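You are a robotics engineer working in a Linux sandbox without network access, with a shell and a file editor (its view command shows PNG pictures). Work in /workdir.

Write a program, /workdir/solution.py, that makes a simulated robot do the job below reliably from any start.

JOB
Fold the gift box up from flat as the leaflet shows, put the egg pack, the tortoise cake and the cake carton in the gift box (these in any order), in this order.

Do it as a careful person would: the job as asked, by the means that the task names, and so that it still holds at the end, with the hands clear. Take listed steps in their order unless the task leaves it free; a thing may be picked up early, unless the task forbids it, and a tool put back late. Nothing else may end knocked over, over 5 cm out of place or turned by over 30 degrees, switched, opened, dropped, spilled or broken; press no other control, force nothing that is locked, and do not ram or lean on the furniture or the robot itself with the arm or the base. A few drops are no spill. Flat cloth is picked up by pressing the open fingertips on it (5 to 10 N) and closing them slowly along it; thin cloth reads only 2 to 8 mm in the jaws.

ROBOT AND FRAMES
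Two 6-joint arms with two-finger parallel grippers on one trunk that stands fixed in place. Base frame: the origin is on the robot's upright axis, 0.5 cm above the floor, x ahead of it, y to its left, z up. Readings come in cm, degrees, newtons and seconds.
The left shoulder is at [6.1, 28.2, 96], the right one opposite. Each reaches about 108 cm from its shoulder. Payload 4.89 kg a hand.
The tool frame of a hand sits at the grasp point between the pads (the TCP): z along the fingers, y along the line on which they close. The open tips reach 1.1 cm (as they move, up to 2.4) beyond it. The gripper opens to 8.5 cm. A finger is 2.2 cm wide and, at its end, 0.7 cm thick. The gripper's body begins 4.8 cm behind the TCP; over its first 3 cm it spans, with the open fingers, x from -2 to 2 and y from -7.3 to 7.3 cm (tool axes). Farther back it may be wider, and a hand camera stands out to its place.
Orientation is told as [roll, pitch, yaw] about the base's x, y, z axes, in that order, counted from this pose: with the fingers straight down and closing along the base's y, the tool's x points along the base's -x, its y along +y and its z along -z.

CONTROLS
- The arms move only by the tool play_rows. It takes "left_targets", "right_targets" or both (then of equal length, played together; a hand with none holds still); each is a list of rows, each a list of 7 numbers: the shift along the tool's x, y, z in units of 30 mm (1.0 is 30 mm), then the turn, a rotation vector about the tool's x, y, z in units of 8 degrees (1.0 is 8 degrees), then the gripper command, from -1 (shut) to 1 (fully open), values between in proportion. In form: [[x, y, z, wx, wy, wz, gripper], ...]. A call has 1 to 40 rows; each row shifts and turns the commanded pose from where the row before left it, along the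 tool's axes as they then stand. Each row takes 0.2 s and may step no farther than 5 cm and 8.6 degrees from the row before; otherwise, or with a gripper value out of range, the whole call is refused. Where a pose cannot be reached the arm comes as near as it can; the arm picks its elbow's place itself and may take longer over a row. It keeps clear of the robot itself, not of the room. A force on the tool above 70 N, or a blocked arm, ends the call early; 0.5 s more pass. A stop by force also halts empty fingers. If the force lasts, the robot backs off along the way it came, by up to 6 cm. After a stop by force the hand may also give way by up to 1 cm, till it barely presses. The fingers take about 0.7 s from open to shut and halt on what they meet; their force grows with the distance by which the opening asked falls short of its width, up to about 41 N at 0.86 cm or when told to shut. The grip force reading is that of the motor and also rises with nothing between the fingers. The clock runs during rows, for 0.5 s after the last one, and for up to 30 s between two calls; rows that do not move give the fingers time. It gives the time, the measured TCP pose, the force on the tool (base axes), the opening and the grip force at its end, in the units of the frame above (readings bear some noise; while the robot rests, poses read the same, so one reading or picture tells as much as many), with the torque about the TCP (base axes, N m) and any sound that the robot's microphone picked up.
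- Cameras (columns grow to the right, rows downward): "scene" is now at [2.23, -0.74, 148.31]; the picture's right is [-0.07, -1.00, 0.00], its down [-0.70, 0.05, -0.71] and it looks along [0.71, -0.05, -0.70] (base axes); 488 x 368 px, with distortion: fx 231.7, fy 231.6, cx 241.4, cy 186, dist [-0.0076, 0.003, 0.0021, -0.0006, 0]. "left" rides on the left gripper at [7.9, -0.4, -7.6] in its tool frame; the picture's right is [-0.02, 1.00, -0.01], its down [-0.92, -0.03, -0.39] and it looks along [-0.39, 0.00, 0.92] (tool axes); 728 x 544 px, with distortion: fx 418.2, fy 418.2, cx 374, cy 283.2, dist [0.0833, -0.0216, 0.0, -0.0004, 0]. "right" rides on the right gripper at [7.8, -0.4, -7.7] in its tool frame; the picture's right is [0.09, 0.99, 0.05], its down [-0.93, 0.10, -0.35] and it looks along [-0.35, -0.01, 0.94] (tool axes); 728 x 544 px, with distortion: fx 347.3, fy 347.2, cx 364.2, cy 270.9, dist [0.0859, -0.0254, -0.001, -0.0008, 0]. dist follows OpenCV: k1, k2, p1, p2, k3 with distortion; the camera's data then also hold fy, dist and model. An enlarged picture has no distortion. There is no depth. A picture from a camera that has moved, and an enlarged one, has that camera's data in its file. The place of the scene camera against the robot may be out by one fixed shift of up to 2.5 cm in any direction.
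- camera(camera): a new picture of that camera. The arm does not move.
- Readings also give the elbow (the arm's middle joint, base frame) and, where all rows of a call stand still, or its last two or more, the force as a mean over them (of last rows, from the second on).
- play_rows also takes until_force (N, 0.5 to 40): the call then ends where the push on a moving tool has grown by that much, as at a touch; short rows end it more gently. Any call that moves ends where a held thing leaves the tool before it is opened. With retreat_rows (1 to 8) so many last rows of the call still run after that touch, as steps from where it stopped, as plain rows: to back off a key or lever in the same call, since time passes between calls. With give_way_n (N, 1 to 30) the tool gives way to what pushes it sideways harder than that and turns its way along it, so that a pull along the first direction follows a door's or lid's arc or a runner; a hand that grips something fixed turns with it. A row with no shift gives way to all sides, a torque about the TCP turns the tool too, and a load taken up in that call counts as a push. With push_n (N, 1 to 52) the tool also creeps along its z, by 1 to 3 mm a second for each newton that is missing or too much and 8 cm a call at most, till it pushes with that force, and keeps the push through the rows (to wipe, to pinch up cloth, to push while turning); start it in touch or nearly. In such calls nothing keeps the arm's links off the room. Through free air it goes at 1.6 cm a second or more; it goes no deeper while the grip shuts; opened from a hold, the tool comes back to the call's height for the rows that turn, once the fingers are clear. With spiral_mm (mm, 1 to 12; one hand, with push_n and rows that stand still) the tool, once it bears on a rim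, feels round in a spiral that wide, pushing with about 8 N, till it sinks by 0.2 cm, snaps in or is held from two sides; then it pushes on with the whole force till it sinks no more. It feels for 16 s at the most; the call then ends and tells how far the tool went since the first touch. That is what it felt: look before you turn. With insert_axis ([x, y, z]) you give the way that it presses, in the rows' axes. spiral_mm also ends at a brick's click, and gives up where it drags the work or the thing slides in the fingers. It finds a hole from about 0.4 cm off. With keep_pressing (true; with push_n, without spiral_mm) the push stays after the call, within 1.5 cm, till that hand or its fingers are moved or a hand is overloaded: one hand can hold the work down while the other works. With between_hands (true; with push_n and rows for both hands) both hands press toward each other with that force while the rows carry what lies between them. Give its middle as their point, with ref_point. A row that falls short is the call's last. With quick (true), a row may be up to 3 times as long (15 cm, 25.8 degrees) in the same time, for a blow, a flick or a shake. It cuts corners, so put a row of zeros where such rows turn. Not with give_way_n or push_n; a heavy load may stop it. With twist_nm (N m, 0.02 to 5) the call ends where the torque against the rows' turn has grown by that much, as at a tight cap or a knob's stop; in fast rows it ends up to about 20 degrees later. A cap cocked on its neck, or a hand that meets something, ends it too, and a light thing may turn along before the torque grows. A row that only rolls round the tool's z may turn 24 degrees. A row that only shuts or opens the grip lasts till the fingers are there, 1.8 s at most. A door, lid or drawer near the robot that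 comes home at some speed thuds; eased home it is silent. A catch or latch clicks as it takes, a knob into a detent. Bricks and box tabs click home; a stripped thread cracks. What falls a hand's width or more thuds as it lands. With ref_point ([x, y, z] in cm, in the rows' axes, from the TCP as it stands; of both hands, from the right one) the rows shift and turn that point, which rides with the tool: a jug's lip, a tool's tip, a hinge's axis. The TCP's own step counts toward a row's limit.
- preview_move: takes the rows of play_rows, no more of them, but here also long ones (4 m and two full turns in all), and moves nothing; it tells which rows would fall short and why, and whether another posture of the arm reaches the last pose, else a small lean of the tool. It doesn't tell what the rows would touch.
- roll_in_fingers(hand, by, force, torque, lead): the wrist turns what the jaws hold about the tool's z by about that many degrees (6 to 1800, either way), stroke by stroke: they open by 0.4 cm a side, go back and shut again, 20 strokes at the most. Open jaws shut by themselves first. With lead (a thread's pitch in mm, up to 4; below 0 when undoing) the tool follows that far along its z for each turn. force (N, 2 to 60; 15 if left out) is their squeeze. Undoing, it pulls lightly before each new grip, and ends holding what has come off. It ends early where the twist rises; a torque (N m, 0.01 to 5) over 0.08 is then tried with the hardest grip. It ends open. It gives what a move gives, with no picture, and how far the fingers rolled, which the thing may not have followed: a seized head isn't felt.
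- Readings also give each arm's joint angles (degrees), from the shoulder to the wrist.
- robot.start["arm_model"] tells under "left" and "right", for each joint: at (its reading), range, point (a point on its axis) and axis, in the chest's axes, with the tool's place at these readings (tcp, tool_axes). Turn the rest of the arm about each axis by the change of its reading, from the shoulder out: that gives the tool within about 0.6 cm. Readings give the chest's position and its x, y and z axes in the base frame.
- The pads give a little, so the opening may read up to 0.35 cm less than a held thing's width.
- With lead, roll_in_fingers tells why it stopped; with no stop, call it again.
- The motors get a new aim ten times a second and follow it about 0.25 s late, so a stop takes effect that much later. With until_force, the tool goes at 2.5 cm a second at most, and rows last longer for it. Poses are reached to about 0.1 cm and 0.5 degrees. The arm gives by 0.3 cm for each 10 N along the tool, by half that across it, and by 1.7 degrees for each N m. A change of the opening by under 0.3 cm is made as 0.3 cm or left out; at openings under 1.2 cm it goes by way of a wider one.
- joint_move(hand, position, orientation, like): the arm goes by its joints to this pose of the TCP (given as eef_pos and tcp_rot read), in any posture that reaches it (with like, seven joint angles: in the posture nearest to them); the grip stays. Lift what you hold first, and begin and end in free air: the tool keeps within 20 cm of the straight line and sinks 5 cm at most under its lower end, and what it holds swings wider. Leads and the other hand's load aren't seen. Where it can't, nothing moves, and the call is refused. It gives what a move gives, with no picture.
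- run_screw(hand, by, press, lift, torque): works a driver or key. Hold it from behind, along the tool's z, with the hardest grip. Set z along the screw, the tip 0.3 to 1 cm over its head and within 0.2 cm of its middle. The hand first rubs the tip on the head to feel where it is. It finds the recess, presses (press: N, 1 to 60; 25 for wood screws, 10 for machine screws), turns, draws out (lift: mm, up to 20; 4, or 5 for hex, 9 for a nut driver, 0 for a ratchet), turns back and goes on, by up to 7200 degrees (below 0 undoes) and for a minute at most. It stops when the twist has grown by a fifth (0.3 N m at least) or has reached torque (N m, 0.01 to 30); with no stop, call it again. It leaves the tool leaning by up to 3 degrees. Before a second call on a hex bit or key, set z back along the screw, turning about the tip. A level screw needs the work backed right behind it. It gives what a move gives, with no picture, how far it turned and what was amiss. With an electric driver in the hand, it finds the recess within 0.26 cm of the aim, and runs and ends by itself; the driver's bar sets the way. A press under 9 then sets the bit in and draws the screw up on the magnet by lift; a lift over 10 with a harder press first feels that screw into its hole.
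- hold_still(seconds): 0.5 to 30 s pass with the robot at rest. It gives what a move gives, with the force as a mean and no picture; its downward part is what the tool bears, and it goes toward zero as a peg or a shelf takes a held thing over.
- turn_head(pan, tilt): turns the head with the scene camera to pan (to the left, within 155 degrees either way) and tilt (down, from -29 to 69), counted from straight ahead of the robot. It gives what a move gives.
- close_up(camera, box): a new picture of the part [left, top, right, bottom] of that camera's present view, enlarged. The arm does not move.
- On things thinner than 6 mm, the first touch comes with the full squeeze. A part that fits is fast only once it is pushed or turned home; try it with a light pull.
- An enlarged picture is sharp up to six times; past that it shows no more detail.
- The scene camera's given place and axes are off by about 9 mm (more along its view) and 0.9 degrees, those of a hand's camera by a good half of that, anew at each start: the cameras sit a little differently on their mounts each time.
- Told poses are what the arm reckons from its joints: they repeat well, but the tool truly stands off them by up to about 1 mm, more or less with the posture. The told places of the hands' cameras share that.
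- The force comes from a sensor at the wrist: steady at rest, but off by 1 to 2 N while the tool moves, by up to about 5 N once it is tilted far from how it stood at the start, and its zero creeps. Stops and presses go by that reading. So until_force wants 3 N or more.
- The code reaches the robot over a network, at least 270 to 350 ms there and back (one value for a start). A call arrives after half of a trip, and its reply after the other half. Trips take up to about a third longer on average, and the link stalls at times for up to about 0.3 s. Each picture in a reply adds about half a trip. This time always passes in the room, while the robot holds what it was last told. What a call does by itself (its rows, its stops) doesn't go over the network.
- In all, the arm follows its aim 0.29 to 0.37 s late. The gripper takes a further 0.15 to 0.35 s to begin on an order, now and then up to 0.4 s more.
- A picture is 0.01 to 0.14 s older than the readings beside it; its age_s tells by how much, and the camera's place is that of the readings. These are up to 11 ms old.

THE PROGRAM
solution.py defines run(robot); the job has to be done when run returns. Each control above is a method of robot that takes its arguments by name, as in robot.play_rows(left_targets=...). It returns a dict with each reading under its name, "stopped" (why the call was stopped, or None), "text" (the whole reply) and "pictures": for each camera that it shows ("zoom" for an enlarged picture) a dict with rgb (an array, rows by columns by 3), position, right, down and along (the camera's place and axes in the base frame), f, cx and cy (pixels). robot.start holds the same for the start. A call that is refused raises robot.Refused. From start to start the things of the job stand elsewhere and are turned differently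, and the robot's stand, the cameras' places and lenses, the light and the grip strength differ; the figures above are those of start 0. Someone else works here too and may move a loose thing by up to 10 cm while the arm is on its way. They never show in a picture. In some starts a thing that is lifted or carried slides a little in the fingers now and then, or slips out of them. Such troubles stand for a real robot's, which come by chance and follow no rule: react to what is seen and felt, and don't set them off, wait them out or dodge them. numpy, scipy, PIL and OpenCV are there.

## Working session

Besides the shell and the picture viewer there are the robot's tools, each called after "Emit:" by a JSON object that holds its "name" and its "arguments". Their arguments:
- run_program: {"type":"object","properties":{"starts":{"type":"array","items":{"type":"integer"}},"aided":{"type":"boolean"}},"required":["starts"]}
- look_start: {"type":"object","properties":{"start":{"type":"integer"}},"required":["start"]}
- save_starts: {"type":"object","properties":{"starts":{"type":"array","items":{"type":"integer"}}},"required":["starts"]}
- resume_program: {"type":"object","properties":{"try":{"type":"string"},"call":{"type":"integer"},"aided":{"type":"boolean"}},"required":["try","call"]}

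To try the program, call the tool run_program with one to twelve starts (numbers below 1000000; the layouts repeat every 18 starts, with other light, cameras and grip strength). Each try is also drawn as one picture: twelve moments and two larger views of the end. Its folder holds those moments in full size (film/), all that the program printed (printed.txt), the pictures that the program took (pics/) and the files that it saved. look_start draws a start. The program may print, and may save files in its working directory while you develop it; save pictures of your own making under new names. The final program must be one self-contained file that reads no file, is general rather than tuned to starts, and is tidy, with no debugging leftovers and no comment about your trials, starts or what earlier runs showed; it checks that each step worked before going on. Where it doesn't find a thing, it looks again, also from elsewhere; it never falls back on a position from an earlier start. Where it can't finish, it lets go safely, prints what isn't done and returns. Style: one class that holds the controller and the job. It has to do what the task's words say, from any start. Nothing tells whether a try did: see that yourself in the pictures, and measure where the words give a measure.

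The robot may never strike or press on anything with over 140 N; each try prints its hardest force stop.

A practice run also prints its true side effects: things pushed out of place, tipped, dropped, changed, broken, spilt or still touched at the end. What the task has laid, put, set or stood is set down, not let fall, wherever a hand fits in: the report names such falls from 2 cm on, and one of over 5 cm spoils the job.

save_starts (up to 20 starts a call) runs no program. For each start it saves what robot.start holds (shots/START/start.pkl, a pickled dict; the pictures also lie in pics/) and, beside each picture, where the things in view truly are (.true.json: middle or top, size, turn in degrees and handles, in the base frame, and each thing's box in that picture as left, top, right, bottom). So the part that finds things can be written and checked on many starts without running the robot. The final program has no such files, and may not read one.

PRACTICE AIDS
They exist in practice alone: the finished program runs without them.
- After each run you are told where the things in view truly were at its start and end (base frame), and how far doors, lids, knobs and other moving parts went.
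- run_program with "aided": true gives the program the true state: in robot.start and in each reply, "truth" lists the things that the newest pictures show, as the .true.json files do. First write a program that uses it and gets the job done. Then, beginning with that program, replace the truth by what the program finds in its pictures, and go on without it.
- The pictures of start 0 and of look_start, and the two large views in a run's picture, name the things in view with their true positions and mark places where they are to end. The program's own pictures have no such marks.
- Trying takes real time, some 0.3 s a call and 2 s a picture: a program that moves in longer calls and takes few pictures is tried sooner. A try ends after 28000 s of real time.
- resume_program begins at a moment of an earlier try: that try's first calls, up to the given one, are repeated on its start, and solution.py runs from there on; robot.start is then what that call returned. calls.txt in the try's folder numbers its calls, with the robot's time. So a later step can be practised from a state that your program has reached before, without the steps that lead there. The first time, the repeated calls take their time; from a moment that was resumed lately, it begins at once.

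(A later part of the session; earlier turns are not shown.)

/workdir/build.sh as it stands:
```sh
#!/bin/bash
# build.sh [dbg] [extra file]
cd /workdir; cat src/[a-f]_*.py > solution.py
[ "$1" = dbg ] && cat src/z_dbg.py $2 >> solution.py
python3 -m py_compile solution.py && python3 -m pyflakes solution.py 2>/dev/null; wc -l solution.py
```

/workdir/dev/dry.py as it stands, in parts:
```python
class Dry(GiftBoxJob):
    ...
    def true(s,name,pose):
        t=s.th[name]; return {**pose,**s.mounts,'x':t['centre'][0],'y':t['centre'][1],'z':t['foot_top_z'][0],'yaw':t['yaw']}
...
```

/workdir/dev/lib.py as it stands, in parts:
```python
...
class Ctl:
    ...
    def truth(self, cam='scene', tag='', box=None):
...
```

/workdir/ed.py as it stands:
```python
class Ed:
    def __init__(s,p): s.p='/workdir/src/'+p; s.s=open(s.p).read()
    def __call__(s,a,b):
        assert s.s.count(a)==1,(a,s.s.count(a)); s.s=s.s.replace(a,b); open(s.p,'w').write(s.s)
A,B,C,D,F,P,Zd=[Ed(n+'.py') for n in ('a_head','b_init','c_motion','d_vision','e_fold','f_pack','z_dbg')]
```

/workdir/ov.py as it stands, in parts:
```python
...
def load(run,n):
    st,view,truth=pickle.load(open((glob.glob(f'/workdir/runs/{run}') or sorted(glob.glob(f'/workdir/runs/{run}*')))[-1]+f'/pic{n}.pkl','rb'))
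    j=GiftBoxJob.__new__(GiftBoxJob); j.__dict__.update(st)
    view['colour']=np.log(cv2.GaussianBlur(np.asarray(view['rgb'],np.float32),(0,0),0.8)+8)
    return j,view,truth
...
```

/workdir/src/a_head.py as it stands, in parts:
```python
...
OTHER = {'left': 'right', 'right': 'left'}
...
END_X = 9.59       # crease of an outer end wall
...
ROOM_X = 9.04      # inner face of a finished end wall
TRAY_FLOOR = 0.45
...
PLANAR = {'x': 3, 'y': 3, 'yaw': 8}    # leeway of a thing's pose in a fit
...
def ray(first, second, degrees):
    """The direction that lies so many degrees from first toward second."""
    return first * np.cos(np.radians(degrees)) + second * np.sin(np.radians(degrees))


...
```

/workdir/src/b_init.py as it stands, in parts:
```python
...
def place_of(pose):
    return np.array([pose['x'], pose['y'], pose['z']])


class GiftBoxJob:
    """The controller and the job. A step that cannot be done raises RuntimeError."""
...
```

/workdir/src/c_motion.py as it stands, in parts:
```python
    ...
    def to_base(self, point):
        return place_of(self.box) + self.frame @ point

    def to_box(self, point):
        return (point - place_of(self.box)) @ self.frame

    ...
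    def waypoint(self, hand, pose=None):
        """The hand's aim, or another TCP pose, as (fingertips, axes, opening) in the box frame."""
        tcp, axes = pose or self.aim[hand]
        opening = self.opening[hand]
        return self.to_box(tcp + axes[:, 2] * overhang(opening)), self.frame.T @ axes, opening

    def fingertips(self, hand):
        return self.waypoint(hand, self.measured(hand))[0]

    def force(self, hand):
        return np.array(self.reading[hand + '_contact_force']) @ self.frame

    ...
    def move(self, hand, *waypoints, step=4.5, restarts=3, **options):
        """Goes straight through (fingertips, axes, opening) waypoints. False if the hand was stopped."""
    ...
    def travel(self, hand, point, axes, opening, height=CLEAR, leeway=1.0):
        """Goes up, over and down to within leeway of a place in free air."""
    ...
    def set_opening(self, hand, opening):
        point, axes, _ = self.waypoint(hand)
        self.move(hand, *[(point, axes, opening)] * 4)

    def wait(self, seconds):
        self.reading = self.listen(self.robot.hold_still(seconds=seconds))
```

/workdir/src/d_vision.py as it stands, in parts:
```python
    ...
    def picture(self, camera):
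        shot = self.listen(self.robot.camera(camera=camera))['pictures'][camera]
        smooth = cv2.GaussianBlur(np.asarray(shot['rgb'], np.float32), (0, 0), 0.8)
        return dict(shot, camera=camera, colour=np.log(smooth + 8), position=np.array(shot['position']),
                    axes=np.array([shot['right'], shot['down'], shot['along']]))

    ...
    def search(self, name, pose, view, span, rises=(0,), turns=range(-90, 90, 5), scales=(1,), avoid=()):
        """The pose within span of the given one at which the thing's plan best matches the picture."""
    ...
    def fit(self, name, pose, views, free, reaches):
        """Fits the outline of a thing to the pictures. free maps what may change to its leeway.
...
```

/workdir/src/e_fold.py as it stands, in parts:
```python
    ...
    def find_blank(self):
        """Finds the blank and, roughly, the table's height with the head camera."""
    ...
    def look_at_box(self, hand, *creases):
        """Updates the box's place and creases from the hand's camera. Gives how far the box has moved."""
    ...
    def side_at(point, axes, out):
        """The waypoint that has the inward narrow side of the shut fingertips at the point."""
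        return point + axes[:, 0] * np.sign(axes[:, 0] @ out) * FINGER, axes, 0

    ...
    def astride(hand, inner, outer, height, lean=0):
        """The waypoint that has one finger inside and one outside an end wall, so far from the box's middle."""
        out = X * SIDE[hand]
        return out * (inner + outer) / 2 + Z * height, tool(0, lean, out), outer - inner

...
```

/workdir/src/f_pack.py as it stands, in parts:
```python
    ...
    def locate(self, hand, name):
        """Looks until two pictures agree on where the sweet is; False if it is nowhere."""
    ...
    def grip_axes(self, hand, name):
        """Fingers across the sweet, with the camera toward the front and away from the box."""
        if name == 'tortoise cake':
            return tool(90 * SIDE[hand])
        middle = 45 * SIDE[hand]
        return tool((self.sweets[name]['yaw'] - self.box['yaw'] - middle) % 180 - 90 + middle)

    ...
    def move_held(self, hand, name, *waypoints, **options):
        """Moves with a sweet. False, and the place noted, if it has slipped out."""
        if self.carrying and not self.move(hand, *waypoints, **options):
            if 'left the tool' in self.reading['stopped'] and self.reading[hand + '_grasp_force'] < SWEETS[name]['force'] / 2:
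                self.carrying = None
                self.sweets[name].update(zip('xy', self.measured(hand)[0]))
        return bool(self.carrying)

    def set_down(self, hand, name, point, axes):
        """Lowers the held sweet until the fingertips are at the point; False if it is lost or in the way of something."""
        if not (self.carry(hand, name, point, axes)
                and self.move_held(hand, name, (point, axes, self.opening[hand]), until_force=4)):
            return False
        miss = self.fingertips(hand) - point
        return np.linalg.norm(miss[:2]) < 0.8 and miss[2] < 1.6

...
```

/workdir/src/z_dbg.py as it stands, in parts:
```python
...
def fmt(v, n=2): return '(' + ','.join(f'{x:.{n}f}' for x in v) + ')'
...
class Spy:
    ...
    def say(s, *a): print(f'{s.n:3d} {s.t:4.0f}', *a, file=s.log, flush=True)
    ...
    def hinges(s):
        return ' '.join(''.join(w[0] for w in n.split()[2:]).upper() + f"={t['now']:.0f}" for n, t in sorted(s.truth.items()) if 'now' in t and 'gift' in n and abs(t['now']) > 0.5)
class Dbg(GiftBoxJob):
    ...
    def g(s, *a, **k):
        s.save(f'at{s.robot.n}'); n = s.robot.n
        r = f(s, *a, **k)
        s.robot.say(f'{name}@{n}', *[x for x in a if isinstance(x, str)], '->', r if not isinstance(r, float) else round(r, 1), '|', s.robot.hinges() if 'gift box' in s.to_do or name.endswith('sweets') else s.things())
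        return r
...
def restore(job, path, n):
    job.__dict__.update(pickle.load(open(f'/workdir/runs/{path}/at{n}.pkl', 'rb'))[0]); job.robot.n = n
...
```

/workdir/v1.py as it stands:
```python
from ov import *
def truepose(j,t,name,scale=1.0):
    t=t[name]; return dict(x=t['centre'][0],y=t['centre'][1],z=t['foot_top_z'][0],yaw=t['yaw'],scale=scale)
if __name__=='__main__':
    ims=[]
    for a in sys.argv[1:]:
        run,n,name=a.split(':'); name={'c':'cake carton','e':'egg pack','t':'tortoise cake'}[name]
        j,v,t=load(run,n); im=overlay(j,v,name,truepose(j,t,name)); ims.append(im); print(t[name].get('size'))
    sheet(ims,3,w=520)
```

```bash
cd /workdir && grep "passed its" runs/044_start16/log.txt; cat > dev/r22.py <<'E'
def run(robot):
    j = Dbg(Spy(robot)); restore(j, '044_start16', 165)
    def rep(tag):
        j.robot.say(tag, 'L', fmt(j.fingertips('left')), j.reading['left_grip_width'], j.reading['left_grasp_force'], fmt(j.force('left'), 0), 'R', fmt(j.fingertips('right')), fmt(j.force('right'), 0), j.robot.hinges(), j.robot.truth['gift box'].get('tilt'), j.robot.truth['gift box']['centre'])
    for st in [(8.2, 9.7, 2.2), (8.5, 9.7, 2.3)]:
        j.move('left', *[j.astride('left', *st)] * 3, step=0.15, restarts=0); rep(st)
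    j.move('left', *[j.astride('left', 8.5, 9.7, 2.65)] * 3, step=0.15, restarts=0); rep('x')
    j.robot.say(j.reading['text'])
    j.wait(1); rep('w')
    j.picture('left'); j.picture('right')
E
./build.sh dbg dev/r22.py
```

```text
168  418 !! STOP stopped in row 5 (right hand): the force on the tool passed its limit at 70 N (the readings are from after the stop); the commanded pose is now the me
1074 solution.py
```

Emit:
{"name": "resume_program", "arguments": {"try": "044_start16", "call": 165, "aided": true}}

```text
start 16: the program ran to its end; ended at 420 s after 6 calls; force stops 0; side effects: month box is still touched; month box left side is still touched; month box left inner is still touched; picture: runs/045_start16/film.png
truly, at the start (base frame, cm): gift box middle [47.8, -15.2, 74.4], turned -87.0 degrees; egg pack middle [59.5, 19.8, 77.4], turned 88.0 degrees; gift box inside top [48.2, -15.2, 74.5], turned -87.0 degrees; tortoise cake middle [50.2, 21.5, 75.9], turned -139.0 degrees; cake carton middle [42.5, 24.2, 76.6], turned -128.0 degrees; sweets tray middle [50.1, 20.9, 74.9], turned -104.0 degrees; gift box leaflet middle [80.1, -14.9, 87.6], turned -80.0 degrees; gift box right back ear middle [57.3, -26.9, 74.4], turned to 0.0 degrees (shut 90.0, open 0.0); teal toddler t-shirt middle [90.8, 38.5, 77.6], its own corners (two of the hem, then the upper outer ends) [[84.7, 37.7, 74.5], [90.0, 37.9, 74.5], [94.7, 28.6, 74.4], [85.1, 45.3, 74.4]], the middle of its top edge [99.9, 37.7, 74.8], 20% lying open; gift box right outer wall middle [48.5, -27.4, 74.4], turned to 0.0 degrees (shut 90.0, open 0.0); gift box right wall top middle [48.7, -30.2, 74.4], turned to 0.0 degrees (shut 90.0, open 0.0); gift box back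 wall middle [56.8, -14.8, 74.4], turned to 0.0 degrees (shut 90.0, open 0.0); gift box right inner wall middle [48.8, -33.0, 74.4], turned to 0.0 degrees (shut 90.0, open 0.0); gift box right front ear middle [39.7, -27.9, 74.4], turned to 0.0 degrees (shut 90.0, open 0.0); gift box front wall middle [38.9, -15.7, 74.4], turned to 0.0 degrees (shut 90.0, open 0.0); gift box left back ear middle [56.0, -2.6, 74.4], turned to 0.0 degrees (shut 90.0, open 0.0)
truly, at the end (base frame, cm): gift box middle [48.3, -16.3, 74.4], turned -87.0 degrees; egg pack middle [59.5, 19.8, 77.4], turned 88.0 degrees; gift box inside top [48.7, -16.3, 74.5], turned -87.0 degrees; tortoise cake middle [50.2, 21.5, 75.9], turned -139.0 degrees; cake carton middle [42.5, 24.2, 76.6], turned -128.0 degrees; gift box left wall top middle [47.8, -6.9, 79.7], turned to 82.8 degrees (shut 90.0, open 0.0); gift box left inner wall middle [47.8, -7.7, 77.2], turned to 85.5 degrees (shut 90.0, open 0.0); gift box left outer wall middle [47.8, -6.7, 77.0], turned to 89.7 degrees (shut 90.0, open 0.0); gift box left front ear middle [44.1, -7.1, 77.0], turned to 89.6 degrees (shut 90.0, open 0.0); gift box right inner wall middle [48.8, -25.4, 77.1], turned to 90.6 degrees (shut 90.0, open 0.0); gift box right outer wall middle [48.8, -25.9, 77.0], turned to 89.4 degrees (shut 90.0, open 0.0); gift box right wall top middle [48.8, -25.6, 79.6], turned to 88.7 degrees (shut 90.0, open 0.0); gift box right back ear middle [52.5, -25.4, 77.0], turned to 89.5 degrees (shut 90.0, open 0.0); gift box back wall middle [54.8, -15.9, 77.0], turned to 87.2 degrees (shut 90.0, open 0.0); gift box front wall middle [41.8, -16.6, 77.0], turned to 87.2 degrees (shut 90.0, open 0.0); sweets tray middle [50.1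, 20.9, 74.9], turned -104.0 degrees
truly, parts that move: gift box right back ear turns from 90 (shut) to 0 (open) degrees: 0 at the start, -40.3 to 145 on the way, 89.5 at the end; gift box right outer wall turns from 90 (shut) to 0 (open) degrees: 0 at the start, 0 to 90.8 on the way, 89.4 at the end; gift box right wall top turns from 90 (shut) to 0 (open) degrees: 0 at the start, 0 to 103.7 on the way, 88.7 at the end; gift box back wall turns from 90 (shut) to 0 (open) degrees: 0 at the start, 0 to 152.7 on the way, 87.2 at the end; gift box right inner wall turns from 90 (shut) to 0 (open) degrees: 0 at the start, -0.6 to 107.4 on the way, 90.6 at the end; gift box right front ear turns from 90 (shut) to 0 (open) degrees: 0 at the start, -41.6 to 143.3 on the way, 89.5 at the end; gift box front wall turns from 90 (shut) to 0 (open) degrees: 0 at the start, 0 to 152.9 on the way, 87.2 at the end; gift box left back ear turns from 90 (shut) to 0 (open) degrees: 0 at the start, -40.3 to 144.3 on the way, 89.6 at the end
```

```bash
cd /workdir && cat runs/045_start16/log.txt | cut -c1-250
```

```text
166  413 (8.2, 9.7, 2.2) L (-8.94,0.04,2.09) 1.61 8.9 (4,1,-2) R (3.70,-0.06,0.54) (-1,-3,14) BW=87 LBE=90 LFE=90 LIW=64 LOW=89 LWT=99 RBE=90 RFE=90 RIW=91 ROW=89 RWT=89 0 [48.3, -16.3, 74.4]
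167  415 !! STOP stopped in row 4 (left hand): the held thing left the tool; the commanded pose is now the measured one
167  415 (8.5, 9.7, 2.3) L (-9.25,-0.01,2.29) 1.15 0.0 (1,0,0) R (3.67,-0.05,0.54) (-0,-4,16) BW=87 LBE=90 LFE=90 LIW=93 LOW=89 LWT=79 RBE=90 RFE=90 RIW=91 ROW=89 RWT=89 0 [48.3, -16.3, 74.4]
168  417 x L (-9.09,-0.04,2.60) 1.2 1.7 (-1,-1,-2) R (3.67,-0.05,0.54) (0,-4,16) BW=87 LBE=90 LFE=90 LIW=86 LOW=90 LWT=83 RBE=90 RFE=90 RIW=91 ROW=89 RWT=89 0 [48.3, -16.3, 74.4]
168  417 t: 417.2
left_eef_pos: [47.85, -7.23, 79.37]
left_tcp_rot: [-0.2, 0.0, 3.1]
left_contact_force: [-0.6, 0.7, -2.4]
left_mean force: [0.15, 0.77, -2.13]
left_moment: [0.22, -0.06, 0.0]
left_grip_width: 1.2
left_grasp_force: 1.7
left_joint angles: [37.6, 35.6, 0.0, 97.9, 133.6, 89.9, 40.7]
left_elbow: [25.18, 26.3, 130.51]
right_eef_pos: [48.58, -20.88, 77.1]
right_tcp_rot: [0.1, -22.0, 92.7]
right_contact_force: [-3.7, -0.4, 16.2]
right_mean force: [-3.64, 0.01, 16.28]
right_still pressing with: 15
right_moment: [0.12, 0.14, 0.03]
right_grip_width: 0.0
right_grasp_force: 34.1
right_joint angles: [-1.8, 22.2, 0.0, 132.7, 152.9, 68.1, -94.9]
right_elbow: [22.1, -41.79, 135.4]
left joints allow a turn about the tool's z of: [210.0, -130.0]
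chest position: [-0.04, 0.0, 96.01]
chest axes: [[1.0, 0.0, 0.0003], [0.0, 1.0, -0.0002], [-0.0003, 0.0002, 1.0]]
head pan, tilt: [14.1, 45.6]
169  419 wait@168 -> None | BW=87 LBE=90 LFE=90 LIW=86 LOW=90 LWT=83 RBE=90 RFE=90 RIW=91 ROW=89 RWT=89
169  419 w L (-9.09,-0.04,2.61) 1.2 1.5 (-1,-0,-2) R (3.67,-0.05,0.54) (-0,-3,16) BW=87 LBE=90 LFE=90 LIW=86 LOW=90 LWT=83 RBE=90 RFE=90 RIW=91 ROW=89 RWT=89 0 [48.3, -16.3, 74.4]
```

```bash
cd /workdir && python3 - <<'E'
import json,glob,cv2,numpy as np
ims=[]
for s in range(36):
    best=None
    for f in glob.glob(f'shots/{s}/pics/*.true.json')+glob.glob(f'shots/{s}/*.true.json'):
        t=json.load(open(f)); t=t if isinstance(t,list) else t.get('things',t)
        for o in t:
            if 'leaflet' in o['name']:
                b=o.get('box') or o.get('pixels'); a=(b[2]-b[0])*(b[3]-b[1])
                if best is None or a>best[0]: best=(a,f,b)
    if best:
        im=cv2.imread(best[1].replace('.true.json','.png')); b=[int(x) for x in best[2]]
        c=cv2.resize(im[max(b[1],0):b[3],max(b[0],0):b[2]],(220,150),interpolation=cv2.INTER_CUBIC); cv2.putText(c,str(s),(2,145),0,.5,(0,255,0),1); ims.append(c)
while len(ims)%6: ims.append(ims[0]*0)
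cv2.imwrite('pics/g.png',np.vstack([np.hstack(ims[i:i+6]) for i in range(0,len(ims),6)]))
E
ls pics | head -30
```

```text
g.png
o.png
scenes0.png
scenes1.png
```

View /workdir/pics/g.png

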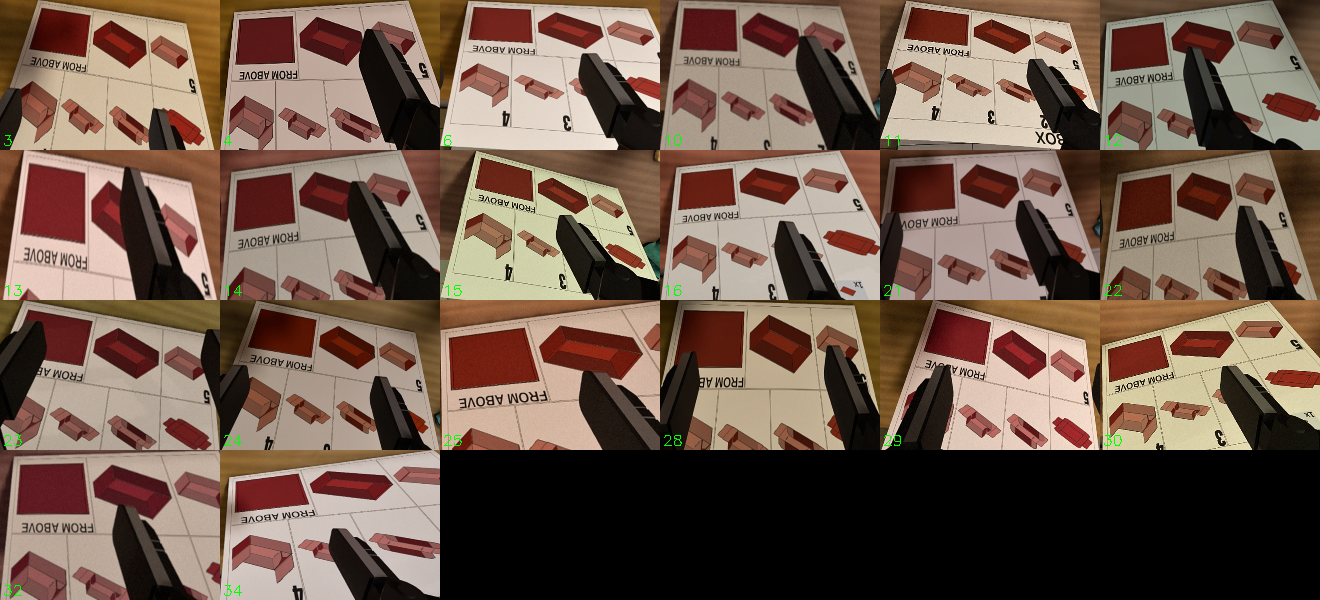

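```bash
cd /workdir && cut -c1-170 runs/034_start1/log.txt | awk '$1>=244 && $1<=258'; grep -c "search gift box" runs/044*/log.txt runs/034*/log.txt | tr '\n' ' '; grep -h "fit " runs/044*/log.txt | sed -E 's/.*fit (.*) (left|right|scene) err.* q=([0-9.]+).*/\1 \2 \3/' | sort -k1,1 -k4,4n | awk '{k=$1" "($3=="scene"); if(c[k]++<7) s[k]=s[k]" "$4} END{for(k in s) print k, c[k], s[k]}'; grep -h "search" runs/044*/log.txt | awk '{print $4,$6}' | sort | awk '{if(c[$1]++<12) s[$1]=s[$1]" "$2} END{for(k in s) print k, c[k], s[k]}'
```

```text
244  605      search egg pack 1.27
244  605      fit egg pack left err=(-0.01,-0.30,0.32) yaw+0.1 q=0.83 scale=1.02
246  609      search tortoise cake 1.67
246  609      fit tortoise cake left err=(0.21,-0.10,0.02) yaw-70.9 q=0.85 scale=1.02
250  618      grip (6.64, 0.1) ask 6.18 6.24 0.1 tips (-27.82,13.70,2.35)
251  620 pick@244 left tortoise cake -> False | egg(-6.2,0.2,0.1)y90t0 tor(-28.6,7.2,0.4)y154t0 cak(6.0,-0.1,0.2)y90t0
253  621      search tortoise cake 0.31
253  621      fit tortoise cake left err=(-2.71,8.07,0.02) yaw-72.1 q=0.43 scale=1.11
255  626      search tortoise cake 1.67
255  626      fit tortoise cake left err=(0.17,0.03,0.02) yaw-71.6 q=1.00 scale=1.00
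257  632      search tortoise cake 1.70
257  632      fit tortoise cake left err=(0.23,-0.07,0.02) yaw-71.8 q=0.90 scale=1.02
runs/044_start10/log.txt:2 runs/044_start11/log.txt:2 runs/044_start12/log.txt:2 runs/044_start13/log.txt:2 runs/044_start16/log.txt:2 runs/044_start17/log.txt:2 runs/044_start5/log.txt:2 runs/044_start6/log.txt:2 runs/044_start8/log.txt:2 runs/034_start0/log.txt:2 runs/034_start1/log.txt:3 runs/034_start14/log.txt:2 runs/034_start2/log.txt:8 runs/034_start3/log.txt:2 runs/034_start4/log.txt:2 runs/034_start7/log.txt:2 runs/034_start9/log.txt:2 gift 0 155  0.62 0.62 0.62 0.63 0.64 0.64 0.65
gift 1 9  1.00 1.00 1.00 1.00 1.00 1.00 1.00
egg 0 46  0.29 0.38 0.38 0.38 0.38 0.39 0.42
tortoise 0 47  0.66 0.71 0.72 0.73 0.74 0.75 0.79
cake 58  0.84 0.86 0.86 0.86 0.87 0.87 0.88 0.88 0.88 0.88 0.89 0.89
tortoise 47  1.17 1.22 1.25 1.33 1.37 1.38 1.39 1.39 1.40 1.41 1.48 1.51
gift 18  1.21 1.30 1.37 1.37 1.39 1.42 1.47 1.48 1.50 1.52 1.55 1.64
egg 46  0.87 0.88 0.88 0.90 0.90 0.95 1.18 1.19 1.19 1.20 1.25 1.25
```

```bash
cd /workdir && grep -B1 "fit egg" runs/044*/log.txt | grep -v '^--' | paste - - | sed -E 's/runs\/044_//; s/\/log.txt-//; s/runs.*fit egg pack left//; s/ +/ /g' | awk '{split($0,a,"q="); if (a[2]+0<0.85) print}'; python3 v1.py 044_start13:189:e 044_start11:188:e 044_start12:187:e
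```

```text
start11188 434 search egg pack 1.42	 err=(0.14,-1.32,0.11) yaw+1.6 q=0.54 scale=1.08
start11214 496 search egg pack 1.44	 err=(0.15,-1.31,0.11) yaw+0.4 q=0.54 scale=1.08
start11216 499 search egg pack 0.88	 err=(-0.23,-11.08,0.11) yaw+24.8 q=0.46 scale=1.05
start12187 446 search egg pack 1.26	 err=(-0.32,-0.50,0.05) yaw-10.0 q=0.52 scale=0.93
start12211 506 search egg pack 1.27	 err=(-0.33,-0.46,0.05) yaw-9.0 q=0.47 scale=0.92
start12213 510 search egg pack 0.87	 err=(-5.31,-9.44,0.05) yaw-10.1 q=0.46 scale=1.09
start13189 438 search egg pack 1.33	 err=(0.07,-1.00,-0.04) yaw-0.1 q=0.38 scale=1.04
start13235 544 search egg pack 1.31	 err=(0.11,-0.99,-0.04) yaw-0.2 q=0.38 scale=1.04
start13237 547 search egg pack 0.90	 err=(2.44,-12.28,-0.04) yaw+22.6 q=0.45 scale=1.12
start13261 600 search egg pack 1.30	 err=(-0.06,-0.04,0.26) yaw+0.3 q=0.79 scale=1.03
start16184 454 search egg pack 1.31	 err=(0.08,-0.71,0.08) yaw-5.0 q=0.63 scale=1.10
start16208 518 search egg pack 1.33	 err=(-0.00,-1.19,0.08) yaw-6.5 q=0.42 scale=1.13
start16210 522 search egg pack 0.88	 err=(0.43,-11.54,0.08) yaw-4.6 q=0.48 scale=1.10
start17179 438 search egg pack 1.28	 err=(0.02,-0.58,-0.03) yaw+0.2 q=0.83 scale=0.94
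start5178 436 search egg pack 1.19	 err=(-0.09,-1.07,0.05) yaw+1.1 q=0.38 scale=0.99
start5202 497 search egg pack 1.18	 err=(-0.12,-1.08,0.05) yaw+1.0 q=0.29 scale=0.95
start5204 500 search egg pack 0.95	 err=(-1.92,-10.34,0.05) yaw+12.8 q=0.49 scale=1.00
start5206 504 search egg pack 1.59	 err=(-0.01,-0.06,0.05) yaw+0.1 q=0.72 scale=0.99
start5208 510 search egg pack 1.57	 err=(-0.09,0.01,0.05) yaw+0.1 q=0.81 scale=0.99
start5229 558 search egg pack 1.35	 err=(-0.01,0.02,0.25) yaw-0.7 q=0.81 scale=0.99
start6186 455 search egg pack 1.25	 err=(0.22,-1.07,0.06) yaw+1.3 q=0.38 scale=0.98
start6210 517 search egg pack 1.25	 err=(0.25,-1.06,0.06) yaw+1.0 q=0.39 scale=0.99
start6212 520 search egg pack 0.90	 err=(6.71,-11.24,0.06) yaw-27.5 q=0.59 scale=1.16
start8183 441 search egg pack 1.20	 err=(0.15,-1.09,-0.01) yaw+2.4 q=0.46 scale=0.98
start8210 507 search egg pack 1.39	 err=(0.03,0.03,-0.01) yaw+0.4 q=0.76 scale=0.94
[9.8, 5.0, 5.7]
[10.1, 5.1, 5.2]
[9.4, 4.8, 5.9]
```

View /workdir/pics/g.png

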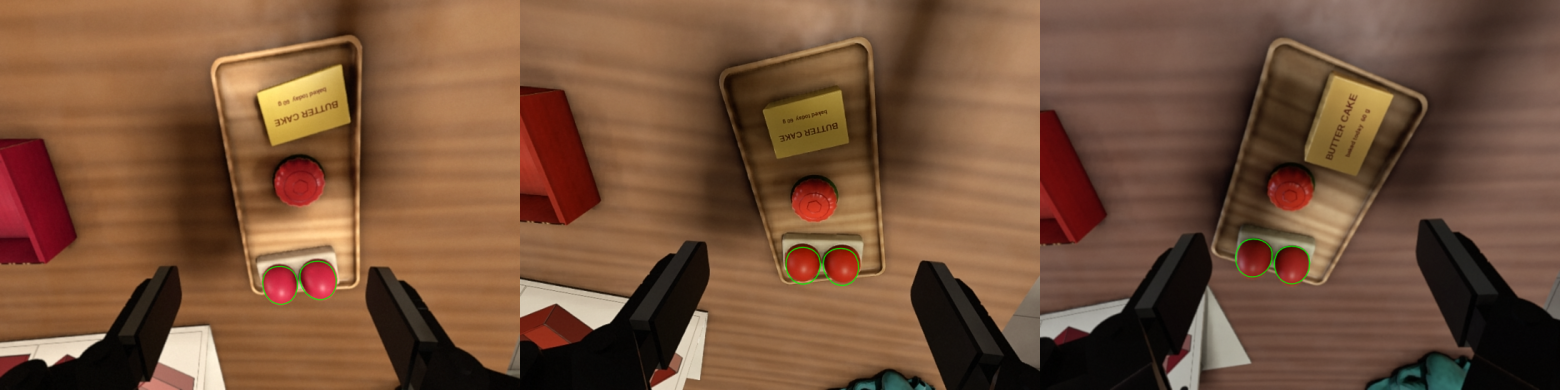

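```bash
cd /workdir && cp -r src src_044 && python3 - <<'E'
from ed import *
A("""# Nominal width, the turn after which it looks the same, how far the jaws first close past its width,
# the least grip force, and how low the fingertips go to take the sweet and to leave it in the box.
SWEETS = {
    'cake carton': {'width': 5.0, 'symmetry': 360, 'squeeze': 0.5, 'force': 5, 'take': 1.7, 'leave': 1.35},
    'egg pack': {'width': 5.05, 'symmetry': 180, 'squeeze': 0.5, 'force': 5, 'take': 1.6, 'leave': 1.25},
    'tortoise cake': {'width': 5.2, 'symmetry': 1, 'squeeze': 0.45, 'force': 1.9, 'take': -0.15, 'leave': 0.35},
}""","""# Nominal width, the turn after which it looks the same, the least grip force, and how low the
# fingertips go to hover over the sweet, to take it and to leave it in the box.
SWEETS = {
    'cake carton': {'width': 5.0, 'symmetry': 360, 'force': 6, 'hover': 5.3, 'take': 1.7, 'leave': 1.35},
    'egg pack': {'width': 5.05, 'symmetry': 180, 'force': 6, 'hover': 7, 'take': 1.6, 'leave': 1.25},
    'tortoise cake': {'width': 5.2, 'symmetry': 1, 'force': 1.9, 'hover': 4, 'take': -0.15, 'leave': 0.35},
}""")
B("""        self.sweets = {}
""","""        self.sweets = {}
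        self.gap = [-ROOM_X, ROOM_X]
""")
P("""                self.to_do.remove(name)
""","""                self.to_do.remove(name)
                x = self.foot(name)[0]
                self.gap[int(x > 0)] = x - np.sign(x) * self.width(name) / 2
""")
P("{**PLANAR, 'scale': 0.1}, (0.45, 0.25))","{**PLANAR, 'scale': 0.1}, (1, 0.45, 0.25))")
P("((34, -3), (34, -14), (34, 9), (20, 0), (34, 20), (48, 2))","((34, 1), (34, 12), (34, -12), (20, 0), (34, 22), (48, 2))")
P('''    def pick(self, hand, name):
        """Takes a sweet from above with a measured squeeze; True if it is held."""
        sweet = SWEETS[name]
        foot, axes, width = self.foot(name), self.grip_axes(hand, name), self.width(name)
        self.travel(hand, foot + Z * 7.5, axes, width + 1.3, height=0)
''','''    def hover(self, hand, name):
        """Lowers the open fingers to just above a sweet and looks again; False if it has been moved."""
        foot, axes, opening = self.foot(name), self.grip_axes(hand, name), self.width(name) + 1.3
        self.travel(hand, foot + Z * 7.5, axes, opening, height=0)
        self.move(hand, (foot + Z * SWEETS[name]['hover'], axes, opening), until_force=4)
        seen = self.spot(name, self.picture(hand), foot, 2) or self.locate(hand, name)
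        return seen and np.linalg.norm(self.foot(name) - foot) < 1

    def pick(self, hand, name):
        """Takes a sweet from above with a measured squeeze; True if it is held."""
        sweet = SWEETS[name]
        foot, axes, width = self.foot(name), self.grip_axes(hand, name), self.width(name)
        self.travel(hand, foot + Z * self.fingertips(hand)[2], axes, width + 1.3, height=0)
''')
P("""            for more in np.arange(0, 0.85, 0.1):
                self.set_opening(hand, width + 0.4)
                self.set_opening(hand, width - sweet['squeeze'] - more)
""","""            for squeeze in np.arange(0.45, 1.3, 0.1):
                self.set_opening(hand, width + 0.4)
                self.set_opening(hand, width - squeeze)
""")
P("placed = self.pick(hand, name) and","placed = self.hover(hand, name) and self.pick(hand, name) and")
P("""            sides = [self.foot(other)[0] - np.sign(self.foot(other)[0]) * self.width(other) / 2
                     for other in SWEETS if other not in self.to_do]
            spot, axes = X * (sum(sides) / 2 if len(sides) == 2 else 0), self.grip_axes(hand, name)
""","""            spot, axes = X * np.mean(self.gap), self.grip_axes(hand, name)
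""")
P("""        for _ in range(2):
            if self.carrying:
                self.look_at_box(OTHER[hand])
            if self.set_down(hand, name, spot + Z * SWEETS[name]['leave'], axes):
""","""        self.look_at_box(OTHER[hand])
        for _ in range(2):
            down = self.set_down(hand, name, spot + Z * SWEETS[name]['leave'], axes)
            if self.carrying and self.look_at_box(OTHER[hand]) < 1.2 and down:
""")
Zd("locate pick","locate hover pick")
E
cat > t7.py <<'E'
import sys,re,glob,numpy as np
import ov
from ov import *
from multiprocessing import Pool
cases=[]
for d in sorted(sum([glob.glob(f'runs/{p}*') for p in sys.argv[1:]],[])):
    for l in open(d+'/log.txt'):
        m=re.match(r' *(\d+) +\d+ +fit (egg pack|tortoise cake) (left|right) err=\((.*?),(.*?),',l)
        if m and abs(float(m[4]))+abs(float(m[5]))<2.5: cases.append((d[5:],m[1],m[2]))
def one(a):
    run,n,name=a
    j,v,t=load(run,n); tb=t[name]
    p0=dict(x=tb['centre'][0]+.1,y=tb['centre'][1]-.1,z=j.box['z']+TRAY_FLOOR,yaw=0,scale=1)
    p0,s=j.search(name,p0,v,3,turns=range(0,SWEETS[name]['symmetry'],6),scales=(.93,1,1.07))
    out=[]
    for reaches in ((.45,.25),(1,.45,.25),(.8,.8,.45,.25)):
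        p,q=j.fit(name,p0,[v],{**PLANAR,'scale':.1},reaches)
        out.append((q,np.linalg.norm(place_of(p)[:2]-tb['centre'][:2]),(name=='egg pack')+2*(abs(j.to_box(place_of(p))[0])<10),p['scale']*SWEETS[name]['width']-min(tb['size'][:2])))
    return out
if __name__=='__main__':
    with Pool(2) as P:
        R=np.array(P.map(one,cases),float)
        for k in range(R.shape[1]):
            r=R[:,k]
            for fin in range(4):
                s=r[r[:,2]==fin]; print(fin,len(s),'q',np.percentile(s[:,0],[0,5,25,50]).round(2),'err',np.percentile(s[:,1],[50,90,100]).round(2),'w',np.percentile(s[:,3],[0,10,50,90,100]).round(2))
            print()
E
OMP_NUM_THREADS=1 python3 t7.py 034 043 044; ./build.sh; awk 'length>120{print FILENAME":"FNR": "length}' src/[a-f]*.py
```

```text
0 72 q [0.76 0.84 0.94 1.  ] err [0.11 0.18 0.24] w [-0.61 -0.44 -0.34 -0.22 -0.13]
1 63 q [0.1  0.26 0.45 0.79] err [0.34 1.28 2.4 ] w [-0.38 -0.14  0.12  0.37  0.52]
2 37 q [0.57 0.59 0.67 0.73] err [0.1  0.17 0.26] w [-0.72 -0.56 -0.48 -0.3  -0.21]
3 16 q [0.71 0.74 0.82 0.87] err [0.15 0.29 0.31] w [-0.04  0.    0.11  0.22  0.23]

0 72 q [0.74 0.85 0.96 1.  ] err [0.11 0.19 0.26] w [-0.61 -0.44 -0.33 -0.2  -0.13]
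1 63 q [0.22 0.35 0.83 0.94] err [0.16 1.02 2.28] w [-0.05  0.02  0.13  0.35  0.51]
2 37 q [0.59 0.61 0.63 0.73] err [0.1  0.17 0.26] w [-0.73 -0.53 -0.44 -0.31 -0.21]
3 16 q [0.76 0.79 0.83 0.88] err [0.14 0.26 0.3 ] w [-0.04  0.04  0.11  0.22  0.25]

0 72 q [0.74 0.85 0.96 1.  ] err [0.11 0.19 0.28] w [-0.61 -0.44 -0.33 -0.2  -0.13]
1 63 q [0.21 0.33 0.89 0.96] err [0.16 0.5  2.57] w [-0.05  0.02  0.14  0.24  0.64]
2 37 q [0.57 0.63 0.67 0.73] err [0.09 0.16 0.27] w [-0.73 -0.51 -0.45 -0.29 -0.21]
3 16 q [0.77 0.79 0.83 0.89] err [0.14 0.26 0.3 ] w [-0.04  0.04  0.11  0.22  0.26]

1011 solution.py
src/c_motion.py:82: 121
src/c_motion.py:93: 121
src/e_fold.py:10: 129
src/e_fold.py:94: 126
src/e_fold.py:233: 122
src/f_pack.py:137: 126
src/f_pack.py:143: 122
```

```bash
cd /workdir && python3 - <<'E'
from ed import *
P("(1, 0.45, 0.25))","(0.8, 0.8, 0.45, 0.25))")
C("""        here = self.waypoint(hand)
        self.move(hand, *[here] * 5, restarts=0, push_n=newtons, keep_pressing=True, insert_axis=(-Z @ here[1]).tolist())
""","""        here = self.waypoint(hand)
        down = (-Z @ here[1]).tolist()
        self.move(hand, *[here] * 5, restarts=0, push_n=newtons, keep_pressing=True, insert_axis=down)
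""")
C("""        path = [(here + Z * (top - here[2]), old_axes, old_opening), (point + Z * (top - point[2]), axes, opening), goal]
""","""        path = [(at_height(here, top), old_axes, old_opening), (at_height(point, top), axes, opening), goal]
""")
C("(point + Z * max(height - point[2], 0), axes, opening)","(at_height(point, max(height, point[2])), axes, opening)")
A('''def tool(yaw,''','''def at_height(point, height):
    return np.array([point[0], point[1], height])


def tool(yaw,''')
F("""            guess, score = self.search('gift box', {**self.box, 'x': 65, 'y': 0, 'z': 0, 'yaw': -90}, view, 55, range(62, 90, 4))
""","""            ahead = {**self.box, 'x': 65, 'y': 0, 'z': 0, 'yaw': -90}
            guess, score = self.search('gift box', ahead, view, 55, rises=range(62, 90, 4))
""")
F("views[first], 18, range(-4, 5, 2))","views[first], 18, rises=range(-4, 5, 2))")
F("""        before = self.to_base(X * 10), self.to_base(-X * 10)
""","""        ends = {x: self.to_base(X * x) for x in (-END_X, END_X)}
""")
F("""return np.linalg.norm([self.to_base(X * 10) - before[0], self.to_base(-X * 10) - before[1]], axis=1).max()""",
"""return max(np.linalg.norm(self.to_base(X * x) - before) for x, before in ends.items())""")
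F("""            self.move(hand, *[self.side_at(crease + ray(out, Z, a) * 5.2 - Z * 1.3, axes, out) for a in range(25, 81, 6)],
                      *map(on_face, np.linspace(88, over, 9)))
""","""            self.move(hand, *map(under_edge, range(25, 81, 6)), *map(on_face, np.linspace(88, over, 9)))
""")
F("""        def on_face(angle):
""","""        def under_edge(angle):
            return self.side_at(crease + ray(out, Z, angle) * 5.2 - Z * 1.3, axes, out)

        def on_face(angle):
""")
P("""        return self.move_held(hand, name, (here + Z * (height - here[2]), old_axes, opening),
                              (point + Z * (height - point[2]), axes, opening), step=2)
""","""        return self.move_held(hand, name, (at_height(here, height), old_axes, opening),
                              (at_height(point, height), axes, opening), step=2)
""")
P('''"""Takes the held sweet high over the point, and notes where it was if it slips out."""''','''"""Takes the held sweet high over the point."""''')
P("""            if 'left the tool' in self.reading['stopped'] and self.reading[hand + '_grasp_force'] < SWEETS[name]['force'] / 2:
""","""            slack = self.reading[hand + '_grasp_force'] < SWEETS[name]['force'] / 2
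            if slack and 'left the tool' in self.reading['stopped']:
""")
P('''"""Lowers the held sweet until the fingertips are at the point; False if it is lost or in the way of something."""''','''"""Lowers the held sweet until the fingertips are at the point; False if it is lost or blocked."""''')
E
./build.sh; awk 'length>120{print FILENAME":"FNR": "length}' src/[a-f]*.py
cat > t8.py <<'E'
from ov import *
import json,time
class R:
    def __init__(s,st): s.start=st
    def camera(s,camera): return s.start
    def turn_head(s,**k): raise SystemError('head')
for n in map(int,sys.argv[1:]):
    st=pickle.load(open(f'shots/{n}/start.pkl','rb')); j=GiftBoxJob(R(st)); t0=time.time()
    t=json.load(open(glob.glob(f'shots/{n}/pics/*scene.true.json')[0])); t=t if isinstance(t,list) else t['things']
    b=[o for o in t if o['name']=='gift box']
    try: j.find_blank(); print(n,(place_of(j.box)-b[0]['centre']).round(1),round((j.box['yaw']-b[0]['yaw']),1),round(time.time()-t0,1),end=' | ')
    except SystemError: print(n,'HEAD',end=' | ')
E
python3 t8.py $(seq 0 35)
```

```text
1020 solution.py
0 [ 3.  -1.1  1.5] 0.4 2.1 | 1 [ 1.  -1.6  0.6] -0.2 2.2 | 2 [-0.2  0.3 -2. ] 0.9 2.2 | 3 [-0.6 -0.8 -0.3] 0.3 2.2 | 4 [ 1.4 -0.2  1.9] 0.4 2.2 | 5 [ 1.8 -0.7  0.1] -0.3 2.2 | 6 [ 1.1 -1.3  1.4] -0.3 2.1 | 7 [1.5 1.  0.2] 0.6 2.1 | 8 [-1.3 -2.8  1.3] 0.0 2.1 | 9 [2.8 0.4 1.1] 0.7 2.1 | 10 [ 0.5 -2.3  2.7] -0.4 2.1 | 11 [ 0.9 -0.4 -1.2] 0.2 2.2 | 12 [ 1.1 -0.6  1. ] -0.5 2.1 | 13 [ 2.3 -2.2  2.8] -0.6 2.1 | 14 [-1.8 -0.7  3.1] -0.0 2.2 | 15 [ 1.9 -2.2  0.5] -0.3 2.2 | 16 [0.1 0.4 0.8] 0.4 2.2 | 17 [ 1.3 -3.5 -0.4] -0.0 2.2 | 18 [ 1.6  0.  -1.6] 0.5 2.2 | 19 [ 0.2 -0.3  0.7] 0.9 2.2 | 20 [0.8 0.  0.5] 0.4 2.2 | 21 [-1.7  2.  -0.3] -0.5 2.2 | 22 [-0.6 -2.6 -0.7] 0.8 2.1 | 23 [ 1.1 -1.1 -0.2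] 0.7 2.2 | 24 [ 1.2 -1.8 -1.9] 0.2 2.2 | 25 [ 1.7 -0.5  0.1] -0.3 2.2 | 26 [-0.5 -0.8  0.6] -0.4 2.1 | 27 [0.7 0.6 2.2] -0.1 2.2 | 28 [-0.5 -1.1  0.1] -0.4 2.3 | 29 [-1.1  1.  -0.5] 0.5 2.2 | 30 [ 1.5 -0.6 -0.9] 0.9 2.3 | 31 [ 1.   1.5 -1.1] -0.0 2.3 | 32 [ 0.5 -0.2  0.1] -0.3 2.2 | 33 [1.8 1.2 0.3] 0.1 2.2 | 34 [0.6 1.3 1.9] 0.4 2.2 | 35 [ 1.1 -2.4  2.2] -0.1 2.2 | 
```

```bash
cd /workdir && ./build.sh dbg
```

```text
1082 solution.py
```

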